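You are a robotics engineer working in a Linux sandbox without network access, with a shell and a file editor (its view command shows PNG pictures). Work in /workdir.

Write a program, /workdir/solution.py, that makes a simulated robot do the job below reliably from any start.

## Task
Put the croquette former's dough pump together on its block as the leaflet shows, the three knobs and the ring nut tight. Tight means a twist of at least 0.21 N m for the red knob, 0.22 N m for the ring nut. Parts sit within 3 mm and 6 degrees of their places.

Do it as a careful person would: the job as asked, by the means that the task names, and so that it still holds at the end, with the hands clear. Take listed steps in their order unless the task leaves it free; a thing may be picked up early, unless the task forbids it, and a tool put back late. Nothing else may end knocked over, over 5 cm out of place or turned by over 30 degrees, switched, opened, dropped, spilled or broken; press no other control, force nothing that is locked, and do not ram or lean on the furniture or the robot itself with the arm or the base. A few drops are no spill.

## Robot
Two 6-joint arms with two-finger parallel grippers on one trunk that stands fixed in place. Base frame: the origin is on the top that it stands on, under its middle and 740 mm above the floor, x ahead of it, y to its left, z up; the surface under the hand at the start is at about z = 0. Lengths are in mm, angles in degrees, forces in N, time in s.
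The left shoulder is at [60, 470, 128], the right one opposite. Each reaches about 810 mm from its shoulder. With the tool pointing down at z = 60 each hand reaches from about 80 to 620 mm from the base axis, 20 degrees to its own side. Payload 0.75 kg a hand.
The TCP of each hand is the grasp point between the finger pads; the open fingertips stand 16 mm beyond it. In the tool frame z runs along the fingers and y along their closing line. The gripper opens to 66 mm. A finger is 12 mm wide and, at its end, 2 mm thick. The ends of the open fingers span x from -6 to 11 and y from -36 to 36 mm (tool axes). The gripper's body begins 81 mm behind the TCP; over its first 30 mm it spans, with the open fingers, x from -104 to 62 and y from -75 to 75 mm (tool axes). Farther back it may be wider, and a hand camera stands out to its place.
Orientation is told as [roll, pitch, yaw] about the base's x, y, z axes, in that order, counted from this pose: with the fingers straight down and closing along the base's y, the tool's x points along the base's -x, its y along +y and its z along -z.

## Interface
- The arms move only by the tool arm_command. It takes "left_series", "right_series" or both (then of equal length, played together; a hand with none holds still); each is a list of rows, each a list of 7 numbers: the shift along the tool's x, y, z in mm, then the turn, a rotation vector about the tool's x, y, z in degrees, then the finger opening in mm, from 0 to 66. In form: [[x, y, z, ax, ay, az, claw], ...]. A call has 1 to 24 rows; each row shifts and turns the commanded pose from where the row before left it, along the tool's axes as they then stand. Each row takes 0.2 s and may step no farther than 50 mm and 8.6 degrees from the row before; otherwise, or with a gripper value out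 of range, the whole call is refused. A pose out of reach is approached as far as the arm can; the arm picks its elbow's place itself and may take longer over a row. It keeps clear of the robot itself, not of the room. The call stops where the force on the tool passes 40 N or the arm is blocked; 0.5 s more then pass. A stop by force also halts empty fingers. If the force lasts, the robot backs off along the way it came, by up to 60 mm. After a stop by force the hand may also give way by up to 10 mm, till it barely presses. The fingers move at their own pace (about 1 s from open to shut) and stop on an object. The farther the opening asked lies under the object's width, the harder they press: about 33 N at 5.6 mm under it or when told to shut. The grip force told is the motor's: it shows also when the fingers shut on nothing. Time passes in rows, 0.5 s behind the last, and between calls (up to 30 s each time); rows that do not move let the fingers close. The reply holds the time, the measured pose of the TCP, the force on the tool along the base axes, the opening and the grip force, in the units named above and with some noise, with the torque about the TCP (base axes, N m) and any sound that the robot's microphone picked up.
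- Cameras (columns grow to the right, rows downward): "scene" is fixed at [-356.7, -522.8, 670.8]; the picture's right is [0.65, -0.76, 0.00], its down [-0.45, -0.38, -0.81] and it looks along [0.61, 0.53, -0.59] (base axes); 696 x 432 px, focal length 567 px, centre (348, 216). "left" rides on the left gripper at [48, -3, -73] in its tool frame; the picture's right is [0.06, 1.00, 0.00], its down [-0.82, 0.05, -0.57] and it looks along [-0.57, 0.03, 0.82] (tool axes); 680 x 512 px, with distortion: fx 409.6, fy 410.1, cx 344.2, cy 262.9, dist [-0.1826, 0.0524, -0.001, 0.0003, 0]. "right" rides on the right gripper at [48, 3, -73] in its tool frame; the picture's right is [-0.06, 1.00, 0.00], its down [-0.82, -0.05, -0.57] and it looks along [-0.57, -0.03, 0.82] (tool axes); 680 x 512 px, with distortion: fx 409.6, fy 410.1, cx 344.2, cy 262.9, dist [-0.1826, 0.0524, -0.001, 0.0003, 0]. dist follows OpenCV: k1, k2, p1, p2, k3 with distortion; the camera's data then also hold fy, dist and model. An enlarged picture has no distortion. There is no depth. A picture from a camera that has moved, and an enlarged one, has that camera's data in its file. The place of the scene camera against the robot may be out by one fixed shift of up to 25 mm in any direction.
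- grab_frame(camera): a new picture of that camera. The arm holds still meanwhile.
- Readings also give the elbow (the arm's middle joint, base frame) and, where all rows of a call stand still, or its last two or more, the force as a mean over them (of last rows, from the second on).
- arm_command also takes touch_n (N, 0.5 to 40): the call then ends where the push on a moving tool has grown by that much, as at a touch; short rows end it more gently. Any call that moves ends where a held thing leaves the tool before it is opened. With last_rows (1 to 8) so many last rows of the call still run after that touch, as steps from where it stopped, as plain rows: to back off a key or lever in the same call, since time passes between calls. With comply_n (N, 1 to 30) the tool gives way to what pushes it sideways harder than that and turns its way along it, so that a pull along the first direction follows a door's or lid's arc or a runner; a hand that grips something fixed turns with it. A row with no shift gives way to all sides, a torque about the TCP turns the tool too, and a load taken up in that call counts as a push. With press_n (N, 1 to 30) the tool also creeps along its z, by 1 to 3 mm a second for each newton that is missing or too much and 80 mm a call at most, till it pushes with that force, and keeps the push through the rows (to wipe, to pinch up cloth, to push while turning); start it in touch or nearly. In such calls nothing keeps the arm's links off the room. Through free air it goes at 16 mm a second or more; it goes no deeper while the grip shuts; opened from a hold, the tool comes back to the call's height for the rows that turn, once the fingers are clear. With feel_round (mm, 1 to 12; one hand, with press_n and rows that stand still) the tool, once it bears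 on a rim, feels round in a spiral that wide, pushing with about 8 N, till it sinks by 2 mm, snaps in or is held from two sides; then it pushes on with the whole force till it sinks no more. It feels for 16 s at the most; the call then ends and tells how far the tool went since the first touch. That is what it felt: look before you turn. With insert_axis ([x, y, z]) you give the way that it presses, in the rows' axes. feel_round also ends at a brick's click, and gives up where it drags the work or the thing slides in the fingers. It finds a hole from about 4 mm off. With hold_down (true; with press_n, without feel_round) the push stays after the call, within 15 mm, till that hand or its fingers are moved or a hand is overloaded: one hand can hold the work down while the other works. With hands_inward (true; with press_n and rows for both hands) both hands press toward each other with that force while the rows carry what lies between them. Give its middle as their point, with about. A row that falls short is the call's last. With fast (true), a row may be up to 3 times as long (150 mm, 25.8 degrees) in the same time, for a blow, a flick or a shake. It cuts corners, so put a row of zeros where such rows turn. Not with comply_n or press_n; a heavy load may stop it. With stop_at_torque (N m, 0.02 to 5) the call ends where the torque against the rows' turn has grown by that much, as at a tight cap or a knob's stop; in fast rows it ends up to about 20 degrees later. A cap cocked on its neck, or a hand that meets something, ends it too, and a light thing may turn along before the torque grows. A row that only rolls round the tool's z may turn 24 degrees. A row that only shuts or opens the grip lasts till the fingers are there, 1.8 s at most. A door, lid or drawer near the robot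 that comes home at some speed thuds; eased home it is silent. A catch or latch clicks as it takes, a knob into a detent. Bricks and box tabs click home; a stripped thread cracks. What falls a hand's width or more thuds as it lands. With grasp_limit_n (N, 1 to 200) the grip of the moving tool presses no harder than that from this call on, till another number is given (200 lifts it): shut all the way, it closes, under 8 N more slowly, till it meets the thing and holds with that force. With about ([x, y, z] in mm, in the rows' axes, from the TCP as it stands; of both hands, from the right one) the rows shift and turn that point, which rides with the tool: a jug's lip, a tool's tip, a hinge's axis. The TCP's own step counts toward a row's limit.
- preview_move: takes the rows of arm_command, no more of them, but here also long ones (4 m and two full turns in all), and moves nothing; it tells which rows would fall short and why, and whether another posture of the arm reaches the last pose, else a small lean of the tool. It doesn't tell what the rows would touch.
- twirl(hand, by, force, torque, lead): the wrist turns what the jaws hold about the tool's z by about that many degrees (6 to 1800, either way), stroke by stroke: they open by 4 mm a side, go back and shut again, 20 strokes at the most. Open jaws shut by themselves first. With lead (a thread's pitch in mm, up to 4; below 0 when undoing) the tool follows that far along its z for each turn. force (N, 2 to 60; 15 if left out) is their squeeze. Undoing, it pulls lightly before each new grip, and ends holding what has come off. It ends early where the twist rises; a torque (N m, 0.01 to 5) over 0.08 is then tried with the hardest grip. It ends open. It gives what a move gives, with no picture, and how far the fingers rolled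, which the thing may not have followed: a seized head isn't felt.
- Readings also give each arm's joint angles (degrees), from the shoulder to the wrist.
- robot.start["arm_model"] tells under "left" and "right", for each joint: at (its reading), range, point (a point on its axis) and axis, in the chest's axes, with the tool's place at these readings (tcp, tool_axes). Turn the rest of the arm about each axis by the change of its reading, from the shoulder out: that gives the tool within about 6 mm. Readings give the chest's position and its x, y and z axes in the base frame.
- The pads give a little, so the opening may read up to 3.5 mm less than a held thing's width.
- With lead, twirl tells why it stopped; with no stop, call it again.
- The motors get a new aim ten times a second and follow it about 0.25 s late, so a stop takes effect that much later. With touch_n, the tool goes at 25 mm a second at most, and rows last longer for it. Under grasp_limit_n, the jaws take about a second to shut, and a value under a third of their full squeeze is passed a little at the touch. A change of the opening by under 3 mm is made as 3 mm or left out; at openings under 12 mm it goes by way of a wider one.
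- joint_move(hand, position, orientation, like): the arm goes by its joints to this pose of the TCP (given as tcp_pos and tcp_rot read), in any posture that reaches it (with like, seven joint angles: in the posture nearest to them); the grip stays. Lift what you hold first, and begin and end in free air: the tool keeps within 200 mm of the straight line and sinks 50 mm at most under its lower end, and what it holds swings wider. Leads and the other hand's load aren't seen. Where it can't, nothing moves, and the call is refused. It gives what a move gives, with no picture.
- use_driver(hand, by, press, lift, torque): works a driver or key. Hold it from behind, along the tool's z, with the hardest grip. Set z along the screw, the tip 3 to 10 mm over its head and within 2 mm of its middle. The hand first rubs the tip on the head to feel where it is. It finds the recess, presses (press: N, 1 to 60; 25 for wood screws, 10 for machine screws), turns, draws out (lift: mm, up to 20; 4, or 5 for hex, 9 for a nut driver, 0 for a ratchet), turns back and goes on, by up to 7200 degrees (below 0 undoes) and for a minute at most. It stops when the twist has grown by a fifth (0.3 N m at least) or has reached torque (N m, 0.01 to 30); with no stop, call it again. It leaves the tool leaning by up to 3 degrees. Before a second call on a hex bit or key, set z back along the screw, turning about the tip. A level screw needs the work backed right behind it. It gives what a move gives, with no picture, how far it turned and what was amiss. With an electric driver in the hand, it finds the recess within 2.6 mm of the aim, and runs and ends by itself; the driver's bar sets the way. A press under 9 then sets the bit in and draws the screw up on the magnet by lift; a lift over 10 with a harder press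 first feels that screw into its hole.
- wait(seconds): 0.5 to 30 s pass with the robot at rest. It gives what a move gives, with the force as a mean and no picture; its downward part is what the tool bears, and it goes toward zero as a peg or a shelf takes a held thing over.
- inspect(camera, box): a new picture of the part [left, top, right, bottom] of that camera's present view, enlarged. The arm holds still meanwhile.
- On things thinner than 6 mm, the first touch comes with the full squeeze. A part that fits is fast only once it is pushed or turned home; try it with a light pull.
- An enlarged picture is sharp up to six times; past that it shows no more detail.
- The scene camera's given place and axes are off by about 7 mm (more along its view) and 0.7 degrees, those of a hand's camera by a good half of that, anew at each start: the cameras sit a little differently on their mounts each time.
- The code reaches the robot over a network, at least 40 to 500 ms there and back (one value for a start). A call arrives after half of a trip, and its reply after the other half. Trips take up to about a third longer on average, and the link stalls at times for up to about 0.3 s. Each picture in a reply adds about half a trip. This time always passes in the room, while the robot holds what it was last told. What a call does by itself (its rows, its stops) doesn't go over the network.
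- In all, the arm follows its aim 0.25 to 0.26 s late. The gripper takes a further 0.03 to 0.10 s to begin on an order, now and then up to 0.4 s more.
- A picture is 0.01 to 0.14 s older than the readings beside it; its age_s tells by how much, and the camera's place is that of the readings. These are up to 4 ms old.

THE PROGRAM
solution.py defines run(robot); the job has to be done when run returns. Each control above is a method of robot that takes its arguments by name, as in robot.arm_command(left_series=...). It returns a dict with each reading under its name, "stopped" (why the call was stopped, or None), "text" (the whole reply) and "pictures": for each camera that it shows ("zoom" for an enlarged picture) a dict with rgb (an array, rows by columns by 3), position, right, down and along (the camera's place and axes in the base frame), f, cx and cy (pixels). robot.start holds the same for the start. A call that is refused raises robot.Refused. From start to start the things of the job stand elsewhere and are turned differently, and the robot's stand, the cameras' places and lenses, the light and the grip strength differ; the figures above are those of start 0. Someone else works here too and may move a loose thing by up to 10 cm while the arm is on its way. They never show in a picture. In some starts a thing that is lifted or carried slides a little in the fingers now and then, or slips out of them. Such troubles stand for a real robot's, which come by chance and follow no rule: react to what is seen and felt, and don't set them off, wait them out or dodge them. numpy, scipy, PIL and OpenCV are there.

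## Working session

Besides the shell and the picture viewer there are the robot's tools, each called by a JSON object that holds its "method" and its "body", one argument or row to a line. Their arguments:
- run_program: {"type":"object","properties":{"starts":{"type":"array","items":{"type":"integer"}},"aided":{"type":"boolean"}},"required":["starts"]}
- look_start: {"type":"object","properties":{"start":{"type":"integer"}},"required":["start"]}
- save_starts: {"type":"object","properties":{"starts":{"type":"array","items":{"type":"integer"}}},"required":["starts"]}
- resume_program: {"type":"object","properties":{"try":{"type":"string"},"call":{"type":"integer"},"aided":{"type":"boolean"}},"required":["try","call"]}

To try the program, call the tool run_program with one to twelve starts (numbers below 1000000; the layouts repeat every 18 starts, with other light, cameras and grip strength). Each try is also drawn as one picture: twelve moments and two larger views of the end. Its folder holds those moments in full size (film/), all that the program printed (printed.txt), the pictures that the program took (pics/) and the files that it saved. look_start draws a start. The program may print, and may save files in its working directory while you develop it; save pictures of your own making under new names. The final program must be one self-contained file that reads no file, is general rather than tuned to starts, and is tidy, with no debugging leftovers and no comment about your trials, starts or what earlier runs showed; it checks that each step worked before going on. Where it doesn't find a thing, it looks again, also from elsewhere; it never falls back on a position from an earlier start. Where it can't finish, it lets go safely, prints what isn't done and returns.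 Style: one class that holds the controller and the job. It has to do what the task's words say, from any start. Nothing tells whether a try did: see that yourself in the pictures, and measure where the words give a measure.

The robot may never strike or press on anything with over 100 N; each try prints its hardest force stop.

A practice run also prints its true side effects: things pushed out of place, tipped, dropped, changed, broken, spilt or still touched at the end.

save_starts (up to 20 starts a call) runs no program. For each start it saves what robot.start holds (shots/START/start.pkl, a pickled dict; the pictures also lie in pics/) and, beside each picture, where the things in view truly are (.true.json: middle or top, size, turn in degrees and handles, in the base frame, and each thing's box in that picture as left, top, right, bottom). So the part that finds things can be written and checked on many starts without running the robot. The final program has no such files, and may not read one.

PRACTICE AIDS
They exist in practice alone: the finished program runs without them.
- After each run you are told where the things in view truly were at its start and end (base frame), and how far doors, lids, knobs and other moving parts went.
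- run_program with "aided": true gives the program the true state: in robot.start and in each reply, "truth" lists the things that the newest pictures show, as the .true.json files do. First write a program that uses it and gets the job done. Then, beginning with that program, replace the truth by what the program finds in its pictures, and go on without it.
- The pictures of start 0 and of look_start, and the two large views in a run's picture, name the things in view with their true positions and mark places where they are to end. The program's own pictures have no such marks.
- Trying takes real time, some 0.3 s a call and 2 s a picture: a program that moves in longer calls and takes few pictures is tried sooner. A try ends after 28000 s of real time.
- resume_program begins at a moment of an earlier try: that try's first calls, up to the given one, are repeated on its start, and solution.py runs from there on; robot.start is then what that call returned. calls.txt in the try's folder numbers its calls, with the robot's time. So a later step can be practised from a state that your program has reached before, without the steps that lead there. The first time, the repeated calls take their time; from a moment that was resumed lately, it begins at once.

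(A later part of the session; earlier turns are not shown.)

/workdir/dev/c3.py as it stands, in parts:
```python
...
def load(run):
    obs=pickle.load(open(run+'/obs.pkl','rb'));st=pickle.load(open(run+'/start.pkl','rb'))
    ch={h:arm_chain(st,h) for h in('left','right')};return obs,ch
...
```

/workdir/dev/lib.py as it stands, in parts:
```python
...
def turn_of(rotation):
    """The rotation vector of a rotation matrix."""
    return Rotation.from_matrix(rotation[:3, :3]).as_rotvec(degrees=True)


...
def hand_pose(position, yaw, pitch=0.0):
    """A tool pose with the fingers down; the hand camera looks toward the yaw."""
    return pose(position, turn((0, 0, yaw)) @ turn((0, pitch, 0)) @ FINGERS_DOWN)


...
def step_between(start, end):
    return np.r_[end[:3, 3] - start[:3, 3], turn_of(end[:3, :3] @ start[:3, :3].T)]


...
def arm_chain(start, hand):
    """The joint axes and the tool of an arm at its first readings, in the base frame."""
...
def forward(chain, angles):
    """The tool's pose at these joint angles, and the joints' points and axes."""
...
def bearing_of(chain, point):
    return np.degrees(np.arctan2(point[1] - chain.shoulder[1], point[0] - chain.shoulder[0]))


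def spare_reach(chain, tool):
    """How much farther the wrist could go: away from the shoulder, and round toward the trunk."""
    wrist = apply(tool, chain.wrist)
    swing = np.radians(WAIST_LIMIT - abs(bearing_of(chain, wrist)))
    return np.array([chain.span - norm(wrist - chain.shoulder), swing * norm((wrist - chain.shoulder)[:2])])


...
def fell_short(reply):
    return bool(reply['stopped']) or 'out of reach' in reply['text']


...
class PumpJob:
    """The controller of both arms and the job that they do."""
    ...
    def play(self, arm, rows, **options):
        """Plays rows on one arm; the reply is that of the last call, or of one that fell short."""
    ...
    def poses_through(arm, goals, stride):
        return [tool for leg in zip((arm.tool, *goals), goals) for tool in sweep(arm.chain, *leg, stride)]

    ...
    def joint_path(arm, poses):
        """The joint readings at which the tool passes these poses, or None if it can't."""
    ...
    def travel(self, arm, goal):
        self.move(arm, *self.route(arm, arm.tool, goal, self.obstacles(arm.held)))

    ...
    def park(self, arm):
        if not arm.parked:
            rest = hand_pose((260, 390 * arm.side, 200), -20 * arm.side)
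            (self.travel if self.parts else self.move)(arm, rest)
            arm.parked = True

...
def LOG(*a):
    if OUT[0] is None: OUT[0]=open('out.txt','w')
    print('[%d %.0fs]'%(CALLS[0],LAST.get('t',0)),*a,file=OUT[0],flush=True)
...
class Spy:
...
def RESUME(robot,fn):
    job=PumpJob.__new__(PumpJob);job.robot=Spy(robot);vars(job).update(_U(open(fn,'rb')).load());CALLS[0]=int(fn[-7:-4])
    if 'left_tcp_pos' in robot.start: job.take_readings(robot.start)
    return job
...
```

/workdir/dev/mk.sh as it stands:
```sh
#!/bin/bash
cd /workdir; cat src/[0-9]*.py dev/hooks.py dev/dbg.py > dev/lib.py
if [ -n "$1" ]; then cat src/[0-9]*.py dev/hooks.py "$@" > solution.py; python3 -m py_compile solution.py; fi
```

```bash
cd /workdir; python3 - <<'E'
import pickle,numpy as np
np.set_printoptions(precision=2,suppress=True,linewidth=200,formatter={'float':lambda x:'%6.2f'%x})
D=pickle.load(open('runs/010_start2/D.pkl','rb'))
print(len(D))
k=0
for d in D[:103]:
    if d is None: q0=None;print();continue
    if q0 is None: q0=d['cmd'];print(q0)
    print('%5.1f'%(d['cmd'][0]-q0[0]),d['q']-q0,'lag',d['cmd']-d['q'],np.array(d['F']))
E
```

```text
150

[ 63.80  45.02  41.54  -1.34  94.89   3.13]
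  0.0 [ -0.35   1.03   0.59  -0.11  -0.05  -0.35] lag [  0.35  -1.03  -0.59   0.11   0.05   0.35] [ -1.10  -2.70  -0.20]
  0.2 [ -0.05   1.00   0.70  -0.10  -0.22  -0.05] lag [  0.25  -1.20  -0.50   0.30   0.42   0.25] [  0.30   2.10   0.60]
  0.4 [  0.17   1.04   0.62   0.35   0.40   0.09] lag [  0.23  -1.44  -0.22   0.05   0.00   0.31] [ -0.90  -1.50  -1.10]
  0.6 [  0.23   1.08   0.87   0.38   0.61   0.15] lag [  0.37  -1.68  -0.27   0.22  -0.01   0.45] [ -0.80  -2.50  -0.90]
  0.8 [  0.45   0.95   1.04   0.71   0.85   0.39] lag [  0.35  -1.75  -0.24   0.09  -0.05   0.41] [  0.40   0.10  -0.80]
  1.0 [  0.78   0.99   1.24   0.75   0.82   0.73] lag [  0.22  -1.99  -0.24   0.25   0.18   0.27] [  4.30   7.00   0.00]
  1.2 [  0.89   0.87   1.50   1.11   1.25   0.87] lag [  0.31  -2.07  -0.30   0.09  -0.05   0.33] [  1.60   2.70  -0.40]
  1.4 [  1.32   0.86   1.43   1.14   1.43   1.20] lag [  0.08  -2.26  -0.03   0.26  -0.03   0.20] [  1.20   3.10  -0.70]
  1.2 [  1.32   0.89   1.31   1.14   1.52   1.20] lag [ -0.12  -2.09  -0.11   0.06  -0.32  -0.00] [  2.00   4.10  -0.20]
  1.0 [  1.17   0.80   1.40   0.93   1.44   1.13] lag [ -0.17  -1.80  -0.40   0.07  -0.44  -0.13] [ -0.80  -0.40  -1.20]
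  0.8 [  0.87   0.83   1.33   0.98   0.98   0.94] lag [ -0.07  -1.63  -0.53  -0.18  -0.18  -0.14] [  1.10   1.70   0.50]
  0.6 [  0.78   0.90   1.30   0.73   0.35   0.93] lag [ -0.18  -1.50  -0.70  -0.13   0.25  -0.33] [  1.00   4.20   0.30]
  0.4 [  0.42   0.87   1.03   0.70   0.55   0.57] lag [ -0.02  -1.27  -0.63  -0.30  -0.15  -0.17] [ -2.90  -4.10  -1.90]
  0.2 [  0.39   0.88   0.80   0.17   0.30   0.59] lag [ -0.19  -1.08  -0.60   0.03  -0.10  -0.39] [ -0.90   0.80   0.40]
 -0.0 [  0.14   0.94   0.54   0.12  -0.10   0.36] lag [ -0.14  -0.94  -0.54  -0.12   0.10  -0.36] [ -0.20   0.60   0.40]
 -0.2 [ -0.06   1.14   0.19   0.11   0.14   0.04] lag [ -0.14  -0.94  -0.39  -0.31  -0.34  -0.24] [ -2.60  -6.00  -2.00]
 -0.4 [ -0.10   1.30   0.07  -0.41  -0.07  -0.03] lag [ -0.30  -0.90  -0.47   0.01  -0.33  -0.37] [ -2.90  -5.30   0.30]
 -0.6 [ -0.33   1.48  -0.07  -0.42  -0.22  -0.25] lag [ -0.27  -0.88  -0.53  -0.18  -0.38  -0.35] [ -2.60  -5.20  -0.90]
 -0.8 [ -0.54   1.65  -0.32  -0.86  -0.72  -0.48] lag [ -0.26  -0.85  -0.48   0.06  -0.08  -0.32] [ -0.60  -1.90   0.00]
 -1.0 [ -0.89   1.94  -0.70  -0.86  -0.45  -0.74] lag [ -0.11  -0.94  -0.30  -0.14  -0.55  -0.26] [ -3.30  -5.60  -1.30]
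 -1.2 [ -0.88   2.20  -1.04  -1.37  -0.65  -0.76] lag [ -0.32  -1.00  -0.16   0.17  -0.55  -0.44] [ -3.30  -6.00  -0.90]
 -1.4 [ -1.14   2.73  -1.79  -1.39  -0.54  -1.03] lag [ -0.26  -1.33   0.39  -0.01  -0.86  -0.37] [ -3.10  -5.80  -0.70]
 -1.2 [ -1.15   2.75  -1.82  -1.39  -0.53  -1.04] lag [ -0.05  -1.55   0.62   0.19  -0.67  -0.16] [ -0.60  -1.40  -0.70]
 -1.0 [ -1.15   2.72  -1.30  -1.26  -0.23  -1.04] lag [  0.15  -1.72   0.30   0.26  -0.77   0.04] [ -1.80  -3.50  -0.70]
 -0.8 [ -0.93   2.70  -1.25  -1.25  -0.24  -0.82] lag [  0.13  -1.90   0.45   0.45  -0.56   0.02] [  2.80   4.00  -0.20]
 -0.6 [ -0.84   2.77  -1.09  -0.82  -0.08  -0.70] lag [  0.24  -2.17   0.49   0.22  -0.52   0.10] [  2.30   5.90   1.70]
 -0.4 [ -0.61   2.38  -0.04  -0.59  -0.45  -0.44] lag [  0.21  -1.98  -0.36   0.19   0.05   0.04] [  2.30   2.80  -0.30]
 -0.2 [ -0.49   2.28   0.01  -0.48  -0.29  -0.32] lag [  0.29  -2.08  -0.21   0.28   0.09   0.12] [  2.90   5.80   1.20]
 -0.0 [ -0.28   2.04   0.28  -0.27  -0.24  -0.20] lag [  0.28  -2.04  -0.28   0.27   0.24   0.20] [  3.30   7.70   0.90]
  0.2 [ -0.16   1.52   1.14   0.04  -0.39  -0.15] lag [  0.36  -1.72  -0.94   0.16   0.59   0.35] [  4.50   7.60   0.70]
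  0.4 [  0.05   1.38   1.21   0.29   0.27   0.07] lag [  0.35  -1.78  -0.81   0.11   0.13   0.33] [  0.70   1.00  -1.10]
  0.6 [  0.20   1.42   1.08   0.40   0.46   0.12] lag [  0.40  -2.02  -0.48   0.20   0.14   0.48] [  1.80   3.90  -0.60]
  0.8 [  0.54   1.28   1.17   0.66   1.00   0.47] lag [  0.26  -2.08  -0.37   0.14  -0.20   0.33] [  0.00  -0.30  -0.90]
  1.0 [  0.77   1.20   1.15   0.91   1.58   0.72] lag [  0.23  -2.20  -0.15   0.09  -0.58   0.28] [  0.00  -1.30  -1.40]
  1.2 [  1.02   1.16   1.10   0.94   1.77   0.97] lag [  0.18  -2.36   0.10   0.26  -0.57   0.23] [ -0.20   0.20  -1.70]
  1.4 [  1.29   1.12   1.00   0.95   1.72   1.15] lag [  0.11  -2.52   0.40   0.45  -0.32   0.25] [  3.70   5.80   0.10]
  1.4 [  1.32   1.10   0.78   1.08   2.36   1.19] lag [  0.08  -2.50   0.62   0.32  -0.96   0.21] [ -0.60  -1.40  -1.10]
  1.4 [  1.33   1.13   0.63   1.08   2.47   1.19] lag [  0.07  -2.53   0.77   0.32  -1.07   0.21] [ -2.20  -1.60  -1.80]
  1.4 [  1.34   1.03   0.74   1.07   2.36   1.21] lag [  0.06  -2.43   0.66   0.33  -0.96   0.19] [ -0.70  -1.60  -1.10]
  0.4 [  0.53   1.13   0.33   0.52   1.30   0.55] lag [ -0.13  -1.53   0.07  -0.12  -0.90  -0.15] [ -2.10  -5.50  -1.50]
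 -0.6 [ -0.52   1.88  -1.07  -0.54   0.08  -0.36] lag [ -0.08  -1.28   0.47  -0.06  -0.68  -0.24] [ -2.00  -3.50  -0.80]
 -1.6 [ -1.40   2.72  -1.71  -1.70  -0.81  -1.19] lag [ -0.20  -1.12   0.11   0.10  -0.79  -0.41] [ -3.60  -6.20  -0.70]
 -0.6 [ -0.75   2.66  -1.58  -0.96   0.11  -1.13] lag [  0.15  -2.06   0.98   0.36  -0.71   0.53] [  2.30   3.00   1.00]
  0.4 [  0.26   2.27  -0.63   0.37   0.92   0.07] lag [  0.14  -2.67   1.03   0.03  -0.52   0.33] [  2.40   4.20   0.20]
  1.4 [  1.42   1.21   0.56   1.04   1.86   1.28] lag [ -0.02  -2.61   0.84   0.36  -0.46   0.12] [  2.50   6.90   0.20]
 -0.1 [  0.05   1.30   0.07  -0.18   0.32   0.03] lag [ -0.15  -1.20  -0.17   0.08  -0.42  -0.13] [ -2.60  -3.90  -0.50]
 -1.6 [ -1.64   2.62  -1.22  -1.61  -1.32  -1.51] lag [  0.04  -1.02  -0.38   0.01  -0.28  -0.09] [ -0.20  -2.50  -0.30]
  1.4 [  1.51   0.63   2.12   1.33   0.86   1.21] lag [ -0.11  -2.03  -0.72   0.07   0.54   0.19] [  3.50   6.80   0.90]
 -1.6 [ -1.84   1.48   0.69  -1.50  -1.87  -1.26] lag [  0.24   0.12  -2.29  -0.10   0.27  -0.34] [ -2.60  -6.90  -1.80]

[ 58.38 -15.53 127.42  -1.66  67.54  -2.62]
  0.0 [  0.01   1.47  -0.44  -0.33   0.19   0.03] lag [ -0.01  -1.47   0.44   0.33  -0.19  -0.03] [  1.10   2.40  -0.30]
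  0.2 [  0.07   0.96  -0.13  -0.32   0.19   0.08] lag [  0.13  -1.16   0.33   0.52   0.01   0.12] [  2.80   2.50   1.20]
  0.4 [  0.24   0.77   0.15  -0.00   0.53   0.52] lag [  0.16  -1.17   0.25   0.40  -0.13  -0.12] [  2.30   2.10  -0.50]
  0.6 [  0.56   0.58   0.40   0.32   0.59   0.72] lag [  0.04  -1.18   0.20   0.28   0.01  -0.12] [  1.20   3.50   0.40]
  0.8 [  0.76   0.27   0.67   0.64   0.94   0.90] lag [  0.04  -1.07   0.13   0.16  -0.14  -0.10] [  1.40   2.40   0.60]
  1.0 [  0.93   0.05   0.86   0.64   0.98   0.96] lag [  0.07  -1.05   0.14   0.36   0.02   0.04] [  1.80   2.40  -0.40]
  1.2 [  1.03  -0.09   1.00   0.96   1.18   0.94] lag [  0.17  -1.11   0.20   0.24   0.02   0.26] [  1.60   2.50  -0.30]
  1.4 [  1.11  -0.32   1.13   1.18   1.49   1.24] lag [  0.29  -1.08   0.27   0.22  -0.09   0.16] [  2.60   2.40   0.20]
  1.2 [  1.11  -0.35   1.16   1.07   1.49   1.28] lag [  0.09  -0.85   0.04   0.13  -0.29  -0.08] [  1.80   0.80  -0.70]
  1.0 [  1.12  -0.34   1.15   1.07   1.49   1.29] lag [ -0.12  -0.66  -0.15  -0.07  -0.49  -0.29] [ -0.80  -0.40   0.80]
  0.8 [  1.16  -0.36   1.21   0.76   1.15   1.34] lag [ -0.36  -0.44  -0.41   0.04  -0.35  -0.54] [ -0.50  -0.90  -0.10]
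  0.6 [  0.74  -0.23   1.15   0.54   0.86   0.91] lag [ -0.14  -0.37  -0.55   0.06  -0.26  -0.31] [ -1.70  -1.40   0.40]
  0.4 [  0.74   0.02   1.17   0.53   0.49   0.62] lag [ -0.34  -0.42  -0.77  -0.13  -0.09  -0.22] [ -1.50  -1.60  -0.30]
  0.2 [  0.47   0.13   0.88   0.21   0.55   0.57] lag [ -0.27  -0.33  -0.68  -0.01  -0.35  -0.37] [ -1.80  -1.50  -1.50]
  0.0 [  0.01   0.41   0.67   0.20   0.38   0.12] lag [ -0.01  -0.41  -0.67  -0.20  -0.38  -0.12] [ -2.30  -1.10  -1.00]
 -0.2 [ -0.11   0.45   0.57  -0.00   0.22  -0.02] lag [ -0.09  -0.25  -0.77  -0.20  -0.42  -0.18] [ -2.00  -2.10  -0.50]
 -0.4 [ -0.21   0.93   0.17  -0.32  -0.08   0.01] lag [ -0.19  -0.53  -0.57  -0.08  -0.32  -0.41] [ -2.20  -2.10  -1.30]
 -0.6 [ -0.35   1.15   0.06  -0.53  -0.42  -0.44] lag [ -0.25  -0.55  -0.66  -0.07  -0.18  -0.16] [ -2.80  -1.90  -1.10]
 -0.8 [ -0.58   1.23   0.08  -0.73  -0.84  -0.58] lag [ -0.22  -0.43  -0.88  -0.07   0.04  -0.22] [ -1.40  -2.20  -1.40]
 -1.0 [ -0.98   1.56  -0.14  -0.95  -0.97  -0.89] lag [ -0.02  -0.56  -0.86  -0.05  -0.03  -0.11] [ -1.30  -1.60  -0.40]
 -1.2 [ -1.18   1.69  -0.47  -1.04  -0.99  -1.05] lag [ -0.02  -0.49  -0.73  -0.16  -0.21  -0.15] [ -2.00  -1.50  -0.80]
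 -1.4 [ -1.28   1.78  -0.57  -1.24  -1.21  -1.46] lag [ -0.12  -0.38  -0.83  -0.16  -0.19   0.06] [ -2.00  -2.10  -1.10]
 -1.2 [ -1.23   1.80  -0.61  -1.35  -1.20  -1.37] lag [  0.03  -0.60  -0.59   0.15   0.00   0.17] [ -0.30   0.20  -0.10]
 -1.0 [ -1.26   1.84  -0.61  -1.03  -1.11  -1.33] lag [  0.26  -0.84  -0.39   0.03   0.11   0.33] [  0.00   1.20  -1.10]
 -0.8 [ -1.28   1.56  -0.62  -0.81  -0.89  -1.14] lag [  0.48  -0.76  -0.18   0.01   0.09   0.34] [  1.90   2.00  -0.80]
 -0.6 [ -1.19   1.48  -0.53  -0.50  -0.58  -1.19] lag [  0.59  -0.88  -0.07  -0.10  -0.02   0.59] [  1.80   1.60   0.20]
 -0.4 [ -0.62   1.34  -0.36  -0.51  -0.59  -0.72] lag [  0.22  -0.94  -0.04   0.11   0.19   0.32] [  2.00   1.70   0.50]
 -0.2 [ -0.55   1.17  -0.19  -0.19  -0.38  -0.68] lag [  0.35  -0.97  -0.01  -0.01   0.18   0.48] [  1.90   1.80  -0.20]
  0.0 [ -0.40   0.90   0.05  -0.19  -0.34  -0.63] lag [  0.40  -0.90  -0.05   0.19   0.34   0.63] [  1.50   2.60   0.10]
  0.2 [ -0.34   0.51   0.34   0.12  -0.01  -0.30] lag [  0.54  -0.71  -0.14   0.08   0.21   0.50] [  1.60   2.50   0.00]
  0.4 [ -0.21   0.40   0.67   0.43  -0.01  -0.39] lag [  0.61  -0.80  -0.27  -0.03   0.41   0.79] [  3.10   2.20   0.50]
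  0.6 [  0.23  -0.06   1.11   0.44   0.01   0.05] lag [  0.37  -0.54  -0.51   0.16   0.59   0.55] [  1.00   2.10  -0.90]
  0.8 [  0.74  -0.21   1.23   0.65   0.56   0.87] lag [  0.06  -0.59  -0.43   0.15   0.24  -0.07] [  1.70   1.40  -0.10]
  1.0 [  0.80  -0.20   1.25   0.96   1.05   0.91] lag [  0.20  -0.80  -0.25   0.04  -0.05   0.09] [ -0.20   1.20  -0.90]
  1.2 [  1.15  -0.45   1.25   0.97   1.10   1.06] lag [  0.05  -0.75  -0.05   0.23   0.10   0.14] [  2.40   1.60   0.30]
  1.4 [  1.16  -0.66   1.40   1.18   1.37   1.09] lag [  0.24  -0.74   0.00   0.22   0.03   0.31] [  0.90   2.20   0.40]
  1.4 [  1.18  -0.71   1.46   1.18   1.35   1.11] lag [  0.22  -0.69  -0.06   0.22   0.05   0.29] [  1.80   2.50   0.00]
  1.4 [  1.19  -0.73   1.50   1.18   1.33   1.12] lag [  0.21  -0.67  -0.10   0.22   0.07   0.28] [  0.90   1.60  -0.20]
  1.4 [  1.20  -0.77   1.56   1.18   1.32   1.13] lag [  0.20  -0.63  -0.16   0.22   0.08   0.27] [  2.20   1.90  -0.70]
  0.4 [  0.47   0.18   1.09   0.40   0.80   0.60] lag [ -0.07  -0.58  -0.69  -0.00  -0.40  -0.20] [ -1.80  -1.70  -0.50]
 -0.6 [ -0.42   1.05   0.16  -0.64  -0.43  -0.37] lag [ -0.18  -0.45  -0.76   0.04  -0.17  -0.23] [ -1.80  -1.50  -0.60]
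 -1.6 [ -1.57   1.92  -0.66  -1.65  -1.60  -1.57] lag [ -0.03  -0.32  -0.94   0.05  -0.00  -0.03] [ -1.30  -2.30  -1.30]
 -0.6 [ -1.06   1.82  -0.58  -0.75  -0.58  -0.96] lag [  0.46  -1.22  -0.02   0.15  -0.02   0.36] [  0.80   1.00  -1.00]
  0.4 [  0.01   0.95   0.10   0.21   0.30   0.12] lag [  0.39  -1.35   0.30   0.19   0.10   0.28] [  2.30   2.40   0.50]
  1.4 [  1.00  -0.48   1.36   1.29   1.13   1.09] lag [  0.40  -0.92   0.04   0.11   0.27   0.31] [  2.20   1.50  -0.90]
 -0.1 [ -0.08   0.48   0.67   0.09   0.30   0.06] lag [ -0.02  -0.38  -0.77  -0.19  -0.40  -0.16] [ -1.30  -1.10  -1.10]
 -1.6 [ -1.47   1.69  -0.30  -1.66  -1.73  -1.46] lag [ -0.13  -0.09  -1.30   0.06   0.13  -0.14] [ -1.90  -1.80  -1.60]
  1.4 [  0.76  -0.20   1.06   1.17   1.34   0.69] lag [  0.64  -1.20   0.34   0.23   0.06   0.71] [  1.10   2.40  -0.20]
 -1.6 [ -1.52   2.25  -1.12  -1.33  -1.35  -1.55] lag [ -0.08  -0.65  -0.48  -0.27  -0.25  -0.05] [ -1.70  -2.00  -1.70]

[ 24.50  15.86  91.58  -1.33  73.65  24.38]
  0.0 [  0.38   0.72   0.88  -0.02  -0.20   0.04] lag [ -0.38  -0.72  -0.88   0.02   0.20  -0.04] [ -2.20  -0.70  -0.80]
  0.2 [  0.34   0.73   0.86   0.03  -0.10   0.28] lag [ -0.14  -0.93  -0.66   0.17   0.30  -0.08] [  0.10   0.10  -0.20]
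```

```bash
cd /workdir; cat > dev/j1.py <<'E'
from lib import *
import lib
np.set_printoptions(precision=2,suppress=True,linewidth=200,formatter={'float':lambda x:'%6.2f'%x})
D=pickle.load(open('../runs/010_start2/D.pkl','rb'));st=pickle.load(open('../runs/009_start2/start.pkl','rb'));ch=arm_chain(st,'right')
G=[]
for d in D:
    if d is None: G.append([]);continue
    T,P,A=forward(ch,d['q']);J=np.r_[np.cross(A,T[:3,3]-P).T/1000,A.T]
    d['tau']=J.T@np.r_[d['F'],d['M']];d['J']=J;G[-1].append(d)
for g in G[:2]:
    tau=np.array([d['tau'] for d in g]);lag=np.array([d['cmd']-d['q'] for d in g])
    for d,t,l in zip(g,tau,lag): print('%5.1f'%(d['cmd'][0]-g[0]['cmd'][0]),t,l,d['M'],'%.1f'%d['t'])
    print()
E
cd dev; python3 j1.py
```

```text
Traceback (most recent call last):
  File "/workdir/dev/j1.py", line 4, in <module>
    D=pickle.load(open('../runs/010_start2/D.pkl','rb'));st=pickle.load(open('../runs/009_start2/start.pkl','rb'));ch=arm_chain(st,'right')
                                                                        ~~~~^^^^^^^^^^^^^^^^^^^^^^^^^^^^^^^^^^^^^
FileNotFoundError: [Errno 2] No such file or directory: '../runs/009_start2/start.pkl'
```

```bash
cd /workdir/dev; sed -i "s#../runs/009_start2/start.pkl#../shots/2/start.pkl#" j1.py; python3 j1.py
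```

```text
  0.0 [ -0.13   0.15   0.58  -0.08   0.55  -0.01] [  0.35  -1.03  -0.59   0.11   0.05   0.35] [0.01, -0.05, 0.01] 88.8
  0.2 [  0.44  -0.34  -0.52   0.11  -0.36  -0.07] [  0.25  -1.20  -0.50   0.30   0.42   0.25] [-0.04, 0.0, 0.07] 90.2
  0.4 [  0.13   0.62   0.62   0.00   0.31  -0.05] [  0.23  -1.44  -0.22   0.05   0.00   0.31] [0.01, -0.04, 0.05] 91.4
  0.6 [ -0.16   0.53   0.73  -0.12   0.48  -0.05] [  0.37  -1.68  -0.27   0.22  -0.01   0.45] [0.0, -0.06, 0.05] 92.6
  0.8 [ -0.15   0.43   0.18  -0.07  -0.06  -0.02] [  0.35  -1.75  -0.24   0.09  -0.05   0.41] [-0.01, -0.01, 0.02] 93.9
  1.0 [ -0.41  -0.19  -1.54  -0.13  -1.60  -0.05] [  0.22  -1.99  -0.24   0.25   0.18   0.27] [-0.01, 0.05, 0.05] 95.2
  1.2 [ -0.09   0.07  -0.55  -0.07  -0.69  -0.06] [  0.31  -2.07  -0.30   0.09  -0.05   0.33] [0.05, -0.04, 0.06] 96.5
  1.4 [  0.13   0.28  -0.46   0.02  -0.69  -0.01] [  0.08  -2.26  -0.03   0.26  -0.03   0.20] [0.0, -0.03, 0.01] 97.7
  1.2 [ -0.04   0.01  -0.80  -0.05  -0.89   0.00] [ -0.12  -2.09  -0.11   0.06  -0.32  -0.00] [-0.03, -0.02, 0.0] 98.9
  1.0 [  0.24   0.70   0.51   0.13   0.16   0.06] [ -0.17  -1.80  -0.40   0.07  -0.44  -0.13] [-0.03, 0.03, -0.06] 100.2
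  0.8 [ -0.18  -0.30  -0.50  -0.09  -0.36   0.04] [ -0.07  -1.63  -0.53  -0.18  -0.18  -0.14] [-0.04, -0.02, -0.04] 101.4
  0.6 [  0.48  -0.25  -0.87   0.22  -0.81   0.02] [ -0.18  -1.50  -0.70  -0.13   0.25  -0.33] [-0.01, 0.05, -0.02] 102.6
  0.4 [  0.38   1.11   1.44   0.16   0.91   0.06] [ -0.02  -1.27  -0.63  -0.30  -0.15  -0.17] [0.04, -0.03, -0.06] 103.9
  0.2 [  0.57  -0.19  -0.14   0.24  -0.02   0.06] [ -0.19  -1.08  -0.60   0.03  -0.10  -0.39] [-0.03, 0.03, -0.06] 105.1
 -0.0 [  0.20  -0.18  -0.15   0.14  -0.04   0.04] [ -0.14  -0.94  -0.54  -0.12   0.10  -0.36] [-0.02, 0.07, -0.04] 106.4
 -0.2 [ -0.23   1.16   1.72  -0.08   1.19   0.02] [ -0.14  -0.94  -0.39  -0.31  -0.34  -0.24] [0.07, -0.06, -0.02] 107.6
 -0.4 [  0.04  -0.01   1.06   0.05   1.21   0.06] [ -0.30  -0.90  -0.47   0.01  -0.33  -0.37] [0.0, 0.01, -0.06] 108.8
 -0.6 [ -0.07   0.70   1.42   0.01   1.21   0.04] [ -0.27  -0.88  -0.53  -0.18  -0.38  -0.35] [-0.05, 0.03, -0.04] 110.1
 -0.8 [ -0.23   0.05   0.37  -0.10   0.39   0.04] [ -0.26  -0.85  -0.48   0.06  -0.08  -0.32] [-0.01, -0.03, -0.04] 111.3
 -1.0 [  0.11   0.83   1.54   0.07   1.22   0.05] [ -0.11  -0.94  -0.30  -0.14  -0.55  -0.26] [0.05, -0.04, -0.05] 112.6
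 -1.2 [  0.02   0.73   1.59   0.05   1.41   0.03] [ -0.32  -1.00  -0.16   0.17  -0.55  -0.44] [-0.04, 0.02, -0.03] 113.8
 -1.4 [ -0.04   0.56   1.41   0.02   1.29   0.03] [ -0.26  -1.33   0.39  -0.01  -0.86  -0.37] [0.02, -0.01, -0.03] 115.1
 -1.2 [ -0.10   0.47   0.52   0.03   0.34   0.02] [ -0.05  -1.55   0.62   0.19  -0.67  -0.16] [-0.01, 0.06, -0.02] 116.3
 -1.0 [  0.01   0.48   0.92  -0.00   0.75  -0.05] [  0.15  -1.72   0.30   0.26  -0.77   0.04] [0.02, -0.02, 0.05] 117.5
 -0.8 [ -0.30  -0.02  -0.84  -0.12  -0.95  -0.03] [  0.13  -1.90   0.45   0.45  -0.56   0.02] [-0.01, 0.02, 0.03] 118.8
 -0.6 [  0.45  -1.12  -1.67   0.12  -1.22  -0.05] [  0.24  -2.17   0.49   0.22  -0.52   0.10] [-0.02, 0.01, 0.05] 120.0
 -0.4 [ -0.43   0.00  -0.64  -0.19  -0.75   0.02] [  0.21  -1.98  -0.36   0.19   0.05   0.04] [0.02, -0.05, -0.02] 121.2
 -0.2 [  0.09  -0.86  -1.59  -0.02  -1.27  -0.04] [  0.29  -2.08  -0.21   0.28   0.09   0.12] [-0.02, -0.01, 0.04] 122.5
 -0.0 [  0.36  -0.77  -1.88   0.05  -1.66  -0.05] [  0.28  -2.04  -0.28   0.27   0.24   0.20] [-0.02, -0.04, 0.05] 123.9
  0.2 [ -0.30  -0.62  -1.88  -0.14  -1.71  -0.02] [  0.36  -1.72  -0.94   0.16   0.59   0.35] [-0.04, 0.01, 0.02] 125.2
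  0.4 [ -0.07   0.54   0.06  -0.01  -0.28  -0.03] [  0.35  -1.78  -0.81   0.11   0.13   0.33] [0.03, 0.01, 0.03] 126.4
  0.6 [  0.06   0.22  -0.64  -0.01  -0.84   0.00] [  0.40  -2.02  -0.48   0.20   0.14   0.48] [-0.04, -0.02, 0.0] 127.6
  0.8 [ -0.04   0.45   0.26  -0.06  -0.01  -0.03] [  0.26  -2.08  -0.37   0.14  -0.20   0.33] [0.03, -0.05, 0.03] 128.8
  1.0 [ -0.27   0.73   0.57  -0.10   0.15  -0.03] [  0.23  -2.20  -0.15   0.09  -0.58   0.28] [0.05, -0.02, 0.03] 130.1
  1.2 [  0.18   0.86   0.41   0.04  -0.10  -0.04] [  0.18  -2.36   0.10   0.26  -0.57   0.23] [0.04, -0.04, 0.04] 131.3
  1.4 [ -0.46  -0.19  -1.29  -0.20  -1.31  -0.02] [  0.11  -2.52   0.40   0.45  -0.32   0.25] [-0.05, 0.0, 0.02] 132.6
  1.4 [  0.00   0.57   0.54  -0.06   0.22  -0.02] [  0.08  -2.50   0.62   0.32  -0.96   0.21] [0.03, -0.07, 0.03] 133.8
  1.4 [  0.69   1.00   0.93   0.24   0.41   0.02] [  0.07  -2.53   0.77   0.32  -1.07   0.21] [0.02, -0.03, -0.02] 135.0
  1.4 [  0.01   0.59   0.60  -0.05   0.28  -0.03] [  0.06  -2.43   0.66   0.33  -0.96   0.19] [0.02, -0.06, 0.03] 136.4
  0.4 [ -0.29   1.03   1.61  -0.08   1.22   0.01] [ -0.13  -1.53   0.07  -0.12  -0.90  -0.15] [-0.06, 0.04, -0.01] 137.7
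 -0.6 [  0.05   0.61   1.05   0.11   0.87   0.03] [ -0.08  -1.28   0.47  -0.06  -0.68  -0.24] [-0.03, 0.09, -0.04] 138.9
 -1.6 [  0.07   0.64   1.58   0.08   1.47   0.03] [ -0.20  -1.12   0.11   0.10  -0.79  -0.41] [-0.03, 0.03, -0.03] 140.2
 -0.6 [ -0.33  -0.68  -1.01  -0.19  -0.76  -0.02] [  0.15  -2.06   0.98   0.36  -0.71   0.53] [0.0, -0.05, 0.02] 141.4
  0.4 [ -0.12  -0.31  -1.03  -0.04  -1.01  -0.04] [  0.14  -2.67   1.03   0.03  -0.52   0.33] [0.06, 0.0, 0.04] 142.8
  1.4 [  0.40  -0.36  -1.51   0.12  -1.52  -0.06] [ -0.02  -2.61   0.84   0.36  -0.46   0.12] [0.06, -0.03, 0.06] 144.1
 -0.1 [  0.26   0.44   1.08   0.15   0.98   0.05] [ -0.15  -1.20  -0.17   0.08  -0.42  -0.13] [-0.04, 0.05, -0.05] 145.3
 -1.6 [ -0.65   0.31   0.59  -0.21   0.53   0.07] [  0.04  -1.02  -0.38   0.01  -0.28  -0.09] [-0.07, 0.02, -0.07] 146.5
  1.4 [ -0.20  -0.74  -1.79  -0.08  -1.54   0.02] [ -0.11  -2.03  -0.72   0.07   0.54   0.19] [0.03, -0.03, -0.02] 147.7
 -1.6 [ -0.67   1.25   1.98  -0.16   1.49   0.07] [  0.24   0.12  -2.29  -0.10   0.27  -0.34] [-0.03, 0.03, -0.07] 148.9

  0.0 [  0.09   0.05  -0.75   0.04  -0.53   0.01] [ -0.01  -1.47   0.44   0.33  -0.19  -0.03] [-0.01, -0.02, -0.01] 153.2
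  0.2 [ -0.22  -0.35  -1.47  -0.28  -0.71  -0.03] [  0.13  -1.16   0.33   0.52   0.01   0.12] [-0.03, -0.05, 0.03] 154.4
  0.4 [ -0.16   0.11  -0.79  -0.21  -0.58  -0.05] [  0.16  -1.17   0.25   0.40  -0.13  -0.12] [-0.03, -0.02, 0.05] 155.7
  0.6 [  0.29  -0.18  -1.29   0.08  -0.76  -0.08] [  0.04  -1.18   0.20   0.28   0.01  -0.12] [0.02, -0.04, 0.08] 156.9
  0.8 [  0.08  -0.20  -1.06  -0.03  -0.57  -0.06] [  0.04  -1.07   0.13   0.16  -0.14  -0.10] [0.01, -0.02, 0.06] 158.3
  1.0 [ -0.02   0.04  -0.86  -0.11  -0.63  -0.05] [  0.07  -1.05   0.14   0.36   0.02   0.04] [0.01, -0.04, 0.05] 159.6
  1.2 [  0.02   0.03  -0.87  -0.04  -0.61  -0.04] [  0.17  -1.11   0.20   0.24   0.02   0.26] [0.01, -0.01, 0.04] 160.8
  1.4 [ -0.20  -0.11  -1.15  -0.23  -0.70  -0.05] [  0.29  -1.08   0.27   0.22  -0.09   0.16] [0.01, -0.03, 0.05] 162.1
  1.2 [ -0.22   0.17  -0.30  -0.19  -0.31  -0.06] [  0.09  -0.85   0.04   0.13  -0.29  -0.08] [0.01, 0.05, 0.06] 163.2
  1.0 [  0.10  -0.14   0.07   0.12   0.20   0.02] [ -0.12  -0.66  -0.15  -0.07  -0.49  -0.29] [-0.03, 0.04, -0.02] 164.5
  0.8 [ -0.03   0.06   0.38   0.01   0.23   0.02] [ -0.36  -0.44  -0.41   0.04  -0.35  -0.54] [-0.02, 0.02, -0.02] 165.7
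  0.6 [  0.15  -0.02   0.60   0.14   0.47   0.03] [ -0.14  -0.37  -0.55   0.06  -0.26  -0.31] [-0.05, 0.02, -0.03] 167.0
  0.4 [  0.05   0.16   0.82   0.11   0.49   0.06] [ -0.34  -0.42  -0.77  -0.13  -0.09  -0.22] [-0.05, 0.03, -0.06] 168.2
  0.2 [  0.18   0.40   1.11   0.17   0.44  -0.00] [ -0.27  -0.33  -0.68  -0.01  -0.35  -0.37] [0.01, 0.02, 0.0] 169.5
  0.0 [  0.30   0.31   0.98   0.31   0.45   0.04] [ -0.01  -0.41  -0.67  -0.20  -0.38  -0.12] [-0.01, 0.04, -0.04] 170.7
 -0.2 [  0.12   0.15   1.03   0.19   0.56   0.02] [ -0.09  -0.25  -0.77  -0.20  -0.42  -0.18] [0.04, 0.05, -0.02] 171.9
 -0.4 [  0.11   0.39   1.32   0.22   0.61   0.07] [ -0.19  -0.53  -0.57  -0.08  -0.32  -0.41] [0.0, 0.05, -0.07] 173.1
 -0.6 [  0.32   0.36   1.32   0.27   0.65   0.01] [ -0.25  -0.55  -0.66  -0.07  -0.18  -0.16] [-0.03, 0.02, -0.01] 174.4
 -0.8 [ -0.05   0.48   1.30   0.05   0.60   0.03] [ -0.22  -0.43  -0.88  -0.07   0.04  -0.22] [-0.06, 0.06, -0.03] 175.6
 -1.0 [  0.02   0.19   0.83   0.07   0.47   0.02] [ -0.02  -0.56  -0.86  -0.05  -0.03  -0.11] [-0.05, 0.04, -0.02] 176.8
 -1.2 [  0.21   0.24   0.97   0.19   0.47  -0.00] [ -0.02  -0.49  -0.73  -0.16  -0.21  -0.15] [0.01, 0.02, 0.0] 178.0
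 -1.4 [  0.14   0.36   1.25   0.13   0.61  -0.02] [ -0.12  -0.38  -0.83  -0.16  -0.19   0.06] [-0.02, 0.04, 0.02] 179.2
 -1.2 [  0.10   0.02   0.02   0.06  -0.01   0.00] [  0.03  -0.60  -0.59   0.15   0.00   0.17] [0.0, -0.01, 0.0] 180.5
 -1.0 [  0.21   0.26  -0.03   0.09  -0.22  -0.03] [  0.26  -0.84  -0.39   0.03   0.11   0.33] [0.0, -0.03, 0.03] 181.7
 -0.8 [ -0.12   0.16  -0.66  -0.12  -0.56   0.01] [  0.48  -0.76  -0.18   0.01   0.09   0.34] [0.0, -0.04, -0.01] 183.0
 -0.6 [ -0.10  -0.12  -0.83  -0.17  -0.51  -0.05] [  0.59  -0.88  -0.07  -0.10  -0.02   0.59] [0.02, -0.05, 0.05] 184.3
 -0.4 [ -0.13  -0.21  -0.98  -0.20  -0.55  -0.06] [  0.22  -0.94  -0.04   0.11   0.19   0.32] [0.03, -0.05, 0.06] 185.5
 -0.2 [ -0.10  -0.01  -0.78  -0.19  -0.54  -0.05] [  0.35  -0.97  -0.01  -0.01   0.18   0.48] [0.0, -0.06, 0.05] 186.8
  0.0 [  0.12  -0.07  -0.99  -0.02  -0.62  -0.07] [  0.40  -0.90  -0.05   0.19   0.34   0.63] [0.01, -0.01, 0.07] 188.0
  0.2 [  0.06  -0.09  -1.00  -0.04  -0.66  -0.05] [  0.54  -0.71  -0.14   0.08   0.21   0.50] [0.05, -0.04, 0.05] 189.2
  0.4 [ -0.30  -0.17  -1.25  -0.33  -0.70  -0.06] [  0.61  -0.80  -0.27  -0.03   0.41   0.79] [-0.01, -0.03, 0.06] 190.4
  0.6 [  0.16   0.16  -0.52  -0.01  -0.50  -0.09] [  0.37  -0.54  -0.51   0.16   0.59   0.55] [0.02, -0.04, 0.09] 191.7
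  0.8 [ -0.16  -0.04  -0.67  -0.17  -0.45  -0.02] [  0.06  -0.59  -0.43   0.15   0.24  -0.07] [0.02, -0.04, 0.02] 192.9
  1.0 [  0.20   0.15  -0.11   0.14  -0.25   0.00] [  0.20  -0.80  -0.25   0.04  -0.05   0.09] [0.05, -0.04, 0.0] 194.2
  1.2 [ -0.28  -0.10  -0.90  -0.26  -0.52  -0.02] [  0.05  -0.75  -0.05   0.23   0.10   0.14] [-0.01, -0.02, 0.02] 195.4
  1.4 [  0.10  -0.16  -0.89   0.03  -0.51  -0.01] [  0.24  -0.74   0.00   0.22   0.03   0.31] [0.02, -0.05, 0.01] 196.7
  1.4 [ -0.02  -0.07  -1.01  -0.10  -0.66  -0.05] [  0.22  -0.69  -0.06   0.22   0.05   0.29] [0.02, -0.05, 0.05] 197.9
  1.4 [  0.05   0.01  -0.55  -0.06  -0.39  -0.04] [  0.21  -0.67  -0.10   0.22   0.07   0.28] [-0.01, -0.06, 0.04] 199.1
  1.4 [ -0.20   0.07  -0.74  -0.18  -0.62  -0.02] [  0.20  -0.63  -0.16   0.22   0.08   0.27] [0.06, -0.03, 0.02] 200.4
  0.4 [  0.14   0.14   0.88   0.14   0.46   0.01] [ -0.07  -0.58  -0.69  -0.00  -0.40  -0.20] [0.02, 0.0, -0.01] 201.6
 -0.6 [  0.08   0.22   0.91   0.19   0.49   0.09] [ -0.18  -0.45  -0.76   0.04  -0.17  -0.23] [-0.03, 0.03, -0.09] 202.9
 -1.6 [ -0.14   0.42   1.25   0.07   0.58   0.07] [ -0.03  -0.32  -0.94   0.05  -0.00  -0.03] [-0.01, 0.07, -0.07] 204.1
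 -0.6 [  0.00   0.20  -0.18  -0.04  -0.31  -0.03] [  0.46  -1.22  -0.02   0.15  -0.02   0.36] [0.04, -0.03, 0.03] 205.4
  0.4 [ -0.11  -0.17  -1.17  -0.15  -0.66  -0.05] [  0.39  -1.35   0.30   0.19   0.10   0.28] [0.01, 0.0, 0.05] 206.6
  1.4 [ -0.23   0.15  -0.57  -0.23  -0.54  -0.05] [  0.40  -0.92   0.04   0.11   0.27   0.31] [0.04, -0.03, 0.05] 207.9
 -0.1 [  0.08   0.33   0.85   0.13   0.36   0.05] [ -0.02  -0.38  -0.77  -0.19  -0.40  -0.16] [-0.03, 0.02, -0.05] 209.1
 -1.6 [  0.08   0.51   1.31   0.19   0.57   0.05] [ -0.13  -0.09  -1.30   0.06   0.13  -0.14] [-0.03, 0.06, -0.05] 210.3
  1.4 [  0.13  -0.02  -0.81  -0.01  -0.56  -0.05] [  0.64  -1.20   0.34   0.23   0.06   0.71] [0.01, -0.06, 0.05] 211.5
 -1.6 [  0.01   0.53   1.34   0.11   0.57   0.05] [ -0.08  -0.65  -0.48  -0.27  -0.25  -0.05] [-0.03, 0.03, -0.05] 212.8
```

```bash
cd /workdir; cat > dev/r4.py <<'E'
def run(robot):
    s=RESUME(robot,'/workdir/runs/009_start2/state038.pkl');L,R=s.arms
    s.park(L);s.travel(R,hand_pose((314,0,120),60));T0=R.tool.copy()
    Z=np.zeros(6);v=np.array([4.,4,-8,0,0,0])
    def go(tag,rows,**k):
        r=s.play(R,rows,**k);LOG(tag,step_between(np.eye(4),inv(T0)@R.tool),r['right_force'])
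    for _ in range(5): go('zero24',[Z]*24)
    for _ in range(5): go('tiny24',[v*0.002,-v*0.002]*12)
    for _ in range(10): go('cycle2',[v,Z,Z,-v])
    for _ in range(10): go('cycle2z',[v,Z,Z,-v,Z,Z])
    for _ in range(8): go('cycle20',[v/8]*8+[-v/8]*8)
    for _ in range(8): go('big',[v*4,Z,-v*3,-v*.75,-v*.25])
    for _ in range(6): go(' half',[v]);go('two',[-v])
    print('ok')
E
bash dev/mk.sh dev/r4.py
```

```text
(no output)
```

{"method": "resume_program", "body": {
  "try": "009_start2",
  "call": 38,
  "aided": true
}}

```text
start 2: the program ran to its end; ended at 240 s after 60 calls; force stops 0; side effects: none; picture: runs/011_start2/film.png
truly, at the start (base frame, mm): pump gear middle [471.0, 59.0, 16.0], turned 14.0 degrees; pump gear middle [407.0, -184.0, 16.0], turned -32.0 degrees; pump cover middle [130.0, 169.0, 17.0], turned 94.0 degrees; filling tube middle [497.0, -393.0, 24.0], turned -72.0 degrees; nozzle seal middle [206.0, -435.0, 3.0], turned -151.0 degrees; dough nozzle middle [554.0, -181.0, 18.0], turned -71.0 degrees; red knob middle [483.0, -140.0, 12.0], turned 47.0 degrees; red knob middle [360.0, 454.0, 12.0], turned -28.0 degrees; red knob middle [291.0, 157.0, 12.0], turned 122.0 degrees; ring nut middle [415.0, -299.0, 8.0], turned 68.0 degrees; shaft block middle [203.0, -225.0, 10.0], turned -122.0 degrees; leaflet middle [658.0, 89.0, 133.0], turned -88.0 degrees
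truly, at the end (base frame, mm): pump gear middle [471.0, 59.0, 16.0], turned 14.0 degrees; pump gear middle [407.0, -184.0, 16.0], turned -32.0 degrees; pump cover middle [130.0, 169.0, 17.0], turned 94.0 degrees; nozzle seal middle [206.0, -435.0, 3.0], turned -151.0 degrees; red knob middle [360.0, 454.0, 12.0], turned -28.0 degrees; red knob middle [291.0, 157.0, 12.0], turned 122.0 degrees; ring nut middle [415.0, -299.0, 8.0], turned 68.0 degrees; shaft block middle [203.0, -225.0, 10.0], turned -122.0 degrees; leaflet middle [658.0, 89.0, 133.0], turned -88.0 degrees
ok
```

```bash
cd /workdir; cut -c1-130 runs/011_start2/out.txt
```

```text
[39 83s] move left [257.28 388.47 200.33] err [-2.72 -1.53  0.33 -0.71 -1.09  0.33] F [2.1, -1.4, 0.7] w 65.9  
[40 87s] move right [314.02  -1.49 105.23] err [  0.02  -1.49 -14.77  -1.05   0.93   0.45] F [-2.5, -6.4, -1.3] w 65.9  
[41 93s] zero24 [-0.45  0.61 -0.42 -0.   -0.1  -0.  ] [-2.0, -4.3, -0.4]
[42 99s] zero24 [-0.98  0.89 -0.23 -0.   -0.2   0.  ] [-2.6, -3.3, -0.7]
[43 104s] zero24 [-1.23  1.26 -0.14  0.   -0.2  -0.1 ] [-2.2, -2.9, 0.1]
[44 110s] zero24 [-1.4   1.36 -0.24  0.   -0.2  -0.1 ] [-0.6, -1.4, 0.0]
[45 116s] zero24 [-1.53  1.54 -0.04  0.   -0.2  -0.1 ] [-0.4, -1.4, 0.1]
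[46 121s] tiny24 [-1.61  1.82  0.16  0.   -0.2  -0.1 ] [-1.1, -0.1, -0.3]
[47 127s] tiny24 [-1.71  1.86  0.45  0.   -0.2  -0.1 ] [-0.6, -0.8, -0.3]
[48 132s] tiny24 [-1.75  2.    0.66  0.   -0.1  -0.2 ] [-1.1, -1.2, 0.0]
[49 138s] tiny24 [-1.8   2.14  0.86  0.   -0.1  -0.2 ] [-0.3, -0.4, 0.0]
[50 144s] tiny24 [-1.65  2.4   1.07  0.   -0.1  -0.2 ] [-0.8, -0.7, 0.4]
[51 145s] cycle2 [ 1.15  3.6   2.19 -0.    0.61 -0.21] [-1.7, -2.6, -1.0]
[52 147s] cycle2 [ 0.55  3.64 -0.34 -0.    0.51 -0.23] [-2.9, -5.3, -1.6]
[53 148s] cycle2 [-0.03  3.61 -0.46  0.    0.31 -0.22] [-2.1, -2.6, -0.2]
[54 150s] cycle2 [-0.15  3.8  -0.57 -0.    0.31 -0.22] [-2.4, -3.9, 0.4]
[55 152s] cycle2 [ 0.23  3.47 -0.24 -0.    0.51 -0.23] [-2.6, -6.0, 0.3]
[56 153s] cycle2 [ 0.04  2.89 -1.07  0.    0.3  -0.22] [-2.1, -4.5, 0.2]
[57 155s] cycle2 [-0.18  2.9  -0.96  0.    0.5  -0.23] [-2.5, -5.9, -1.6]
[58 157s] cycle2 [-0.13  4.47 -0.14 -0.    0.61 -0.23] [-3.2, -4.4, -0.8]
[59 158s] cycle2 [-0.18  4.16 -0.34 -0.    0.61 -0.24] [-2.0, -4.7, -1.3]
[60 160s] cycle2 [-0.85  4.1  -2.17 -0.    0.51 -0.25] [-3.4, -5.1, -1.0]
[61 162s] cycle2z [-1.27  3.98 -1.88 -0.    0.51 -0.25] [-2.8, -5.2, -0.8]
[62 164s] cycle2z [-2.26  3.84 -1.82  0.    0.21 -0.24] [0.5, 3.1, 1.2]
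[63 166s] cycle2z [-2.64  3.8  -1.05  0.    0.01 -0.23] [1.2, 1.9, 0.1]
[64 168s] cycle2z [-1.28  3.69  1.21  0.    0.31 -0.22] [0.1, 0.8, 0.8]
[65 170s] cycle2z [-0.27  4.21 -0.35 -0.    0.61 -0.24] [-2.5, -5.2, -0.8]
[66 172s] cycle2z [-1.66  4.17 -0.31 -0.    0.21 -0.23] [0.5, 0.6, 0.6]
[67 174s] cycle2z [-0.93  4.09  0.72 -0.    0.31 -0.22] [-0.3, 0.8, -0.1]
[68 176s] cycle2z [-0.39  4.25  0.75 -0.    0.61 -0.23] [-1.9, -3.8, -1.3]
[69 179s] cycle2z [-0.88  4.18  0.63 -0.    0.41 -0.22] [-0.2, 0.5, -0.7]
[70 181s] cycle2z [-0.96  4.23  0.42 -0.    0.31 -0.22] [2.7, 2.5, 1.0]
[71 185s] cycle20 [-0.33  4.12  0.05 -0.    0.51 -0.23] [-3.0, -4.6, -1.7]
[72 189s] cycle20 [-0.55  4.13 -0.27 -0.    0.41 -0.23] [-2.5, -3.1, 0.3]
[73 193s] cycle20 [-1.35  4.11 -0.4  -0.1   0.31 -0.23] [-1.0, -3.0, -0.7]
[74 197s] cycle20 [-1.12  4.1  -0.6  -0.1   0.31 -0.23] [-1.6, -3.0, -0.7]
[75 201s] cycle20 [-1.28  4.43 -0.79 -0.    0.31 -0.23] [-1.3, -2.2, -0.1]
[76 205s] cycle20 [-0.31  4.12 -0.75 -0.    0.51 -0.23] [-1.2, -3.3, -0.9]
[77 209s] cycle20 [-0.77  4.13 -0.29 -0.1   0.31 -0.22] [-0.6, -0.9, 0.5]
[78 213s] cycle20 [-0.46  4.08 -0.48 -0.1   0.41 -0.23] [-0.4, -2.7, -1.2]
[79 215s] big [-0.48  2.59 -0.69 -0.1   0.3  -0.12] [-3.4, -3.3, -0.4]
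[80 217s] big [-0.62  3.58 -0.28 -0.1   0.5  -0.23] [-2.9, -6.2, -1.4]
[81 218s] big [-1.95  3.84 -5.14 -0.1   0.11 -0.15] [-1.6, -2.4, -0.4]
[82 220s] big [-0.16  3.94 -1.65 -0.01  0.51 -0.14] [-3.0, -4.6, -1.1]
[83 222s] big [-1.48  4.06 -6.06 -0.1  -0.39 -0.23] [0.2, -0.6, 1.1]
[84 224s] big [ 0.26  5.46 -3.27 -0.11  0.21 -0.13] [-1.7, -4.6, -0.9]
[85 226s] big [ 1.23  3.76 -2.64 -0.1   0.41 -0.13] [-2.7, -4.7, -0.6]
[86 228s] big [ 0.67  4.63 -1.54 -0.1   0.51 -0.23] [-3.4, -4.9, -1.1]
[87 229s]  half [ 1.18  4.34 -1.12 -0.1   0.61 -0.23] [3.2, 4.7, 0.8]
[88 230s] two [-0.66  4.31 -1.09 -0.1   0.21 -0.22] [-2.1, -3.7, 0.1]
[89 231s]  half [ 1.44  4.19 -1.11 -0.1   0.71 -0.23] [2.4, 4.6, 0.0]
[90 232s] two [-0.7   4.23 -1.3  -0.1   0.11 -0.22] [-0.2, 0.2, 0.4]
[91 233s]  half [ 2.25  3.98 -1.36 -0.01  1.01 -0.15] [-0.5, -0.6, -1.9]
[92 234s] two [ 0.03  4.07 -1.97 -0.1   0.41 -0.23] [-3.1, -3.9, -0.5]
[93 235s]  half [ 1.27  4.07 -1.5  -0.    0.81 -0.24] [0.8, 1.7, -0.6]
[94 236s] two [-1.4   4.39 -1.72 -0.1   0.01 -0.22] [-0.2, 0.5, -0.2]
[95 237s]  half [ 0.9   4.84 -1.43 -0.1   0.61 -0.23] [2.8, 4.7, 0.7]
[96 238s] two [ 0.55  5.04 -1.43 -0.1   0.61 -0.24] [-1.2, -5.3, -0.9]
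[97 239s]  half [ 1.64  5.14 -1.48 -0.    0.91 -0.25] [0.0, 0.8, -0.9]
[98 240s] two [-0.69  5.04 -1.79 -0.1   0.21 -0.23] [-0.8, -1.1, 0.2]
```

```bash
cd /workdir; cat > dev/r4.py <<'E'
def raw(s,a,path,tail=1):
    rows=[]
    for q in path:
        whole=inv(forward(a.chain,a.command)[0])@forward(a.chain,q)[0];n=int(max(norm(whole[:3,3])/47,norm(turn_of(whole))/8.1))+1
        aims=[forward(a.chain,x)[0] for x in np.linspace(a.command,q,n+1)];rows+=[step_between(np.eye(4),inv(x)@y) for x,y in zip(aims,aims[1:])];a.command=q
    r=s.play(a,rows+[np.zeros(6)]*tail)
    D.append(dict(hand=a.name,cmd=a.command.copy(),q=a.angles.copy(),F=r[a.name+'_force'],t=r['t'],short=fell_short(r),dir=np.sign(path[-1]-path[-2])))
D=[]
def run(robot):
    s=PumpJob(Spy(robot));L,R=s.arms;g=np.random.default_rng(int(abs(L.angles[0])*1000))
    for a in s.arms: a.command=a.angles.copy()
    raw(s,L,s.joint_path(L,s.poses_through(L,[hand_pose((260,390,220),-20)],40)))
    for a in(R,L):
        for _ in range(14):
            while True:
                P=hand_pose((g.uniform(150,430),a.side*g.uniform(-20,430),g.uniform(130,200)),0)
                P=hand_pose(P[:3,3],bearing_of(a.chain,P[:3,3])+g.uniform(-50,50),g.uniform(-15,15))
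                if spare_reach(a.chain,P).min()>15 and norm((P[:3,3]-a.chain.shoulder)[:2])>220: break
            path=s.joint_path(a,s.poses_through(a,[P],40));q=path[-1];d=g.choice([-1.,1.],6)
            raw(s,a,path+[q-2.5*d]);D.pop()
            raw(s,a,[q-d*x for x in(1.8,1.2,.6,0)]);raw(s,a,[q+2.5*d]+[q+d*x for x in(2.5,1.8,1.2,.6,0)])
        raw(s,a,s.joint_path(a,s.poses_through(a,[hand_pose((260,390*a.side,220),-20*a.side)],40)))
    pickle.dump((D,{a.name:a.chain for a in s.arms}),open('D.pkl','wb'));print('ok')
E
bash dev/mk.sh dev/r4.py
```

```text
(no output)
```

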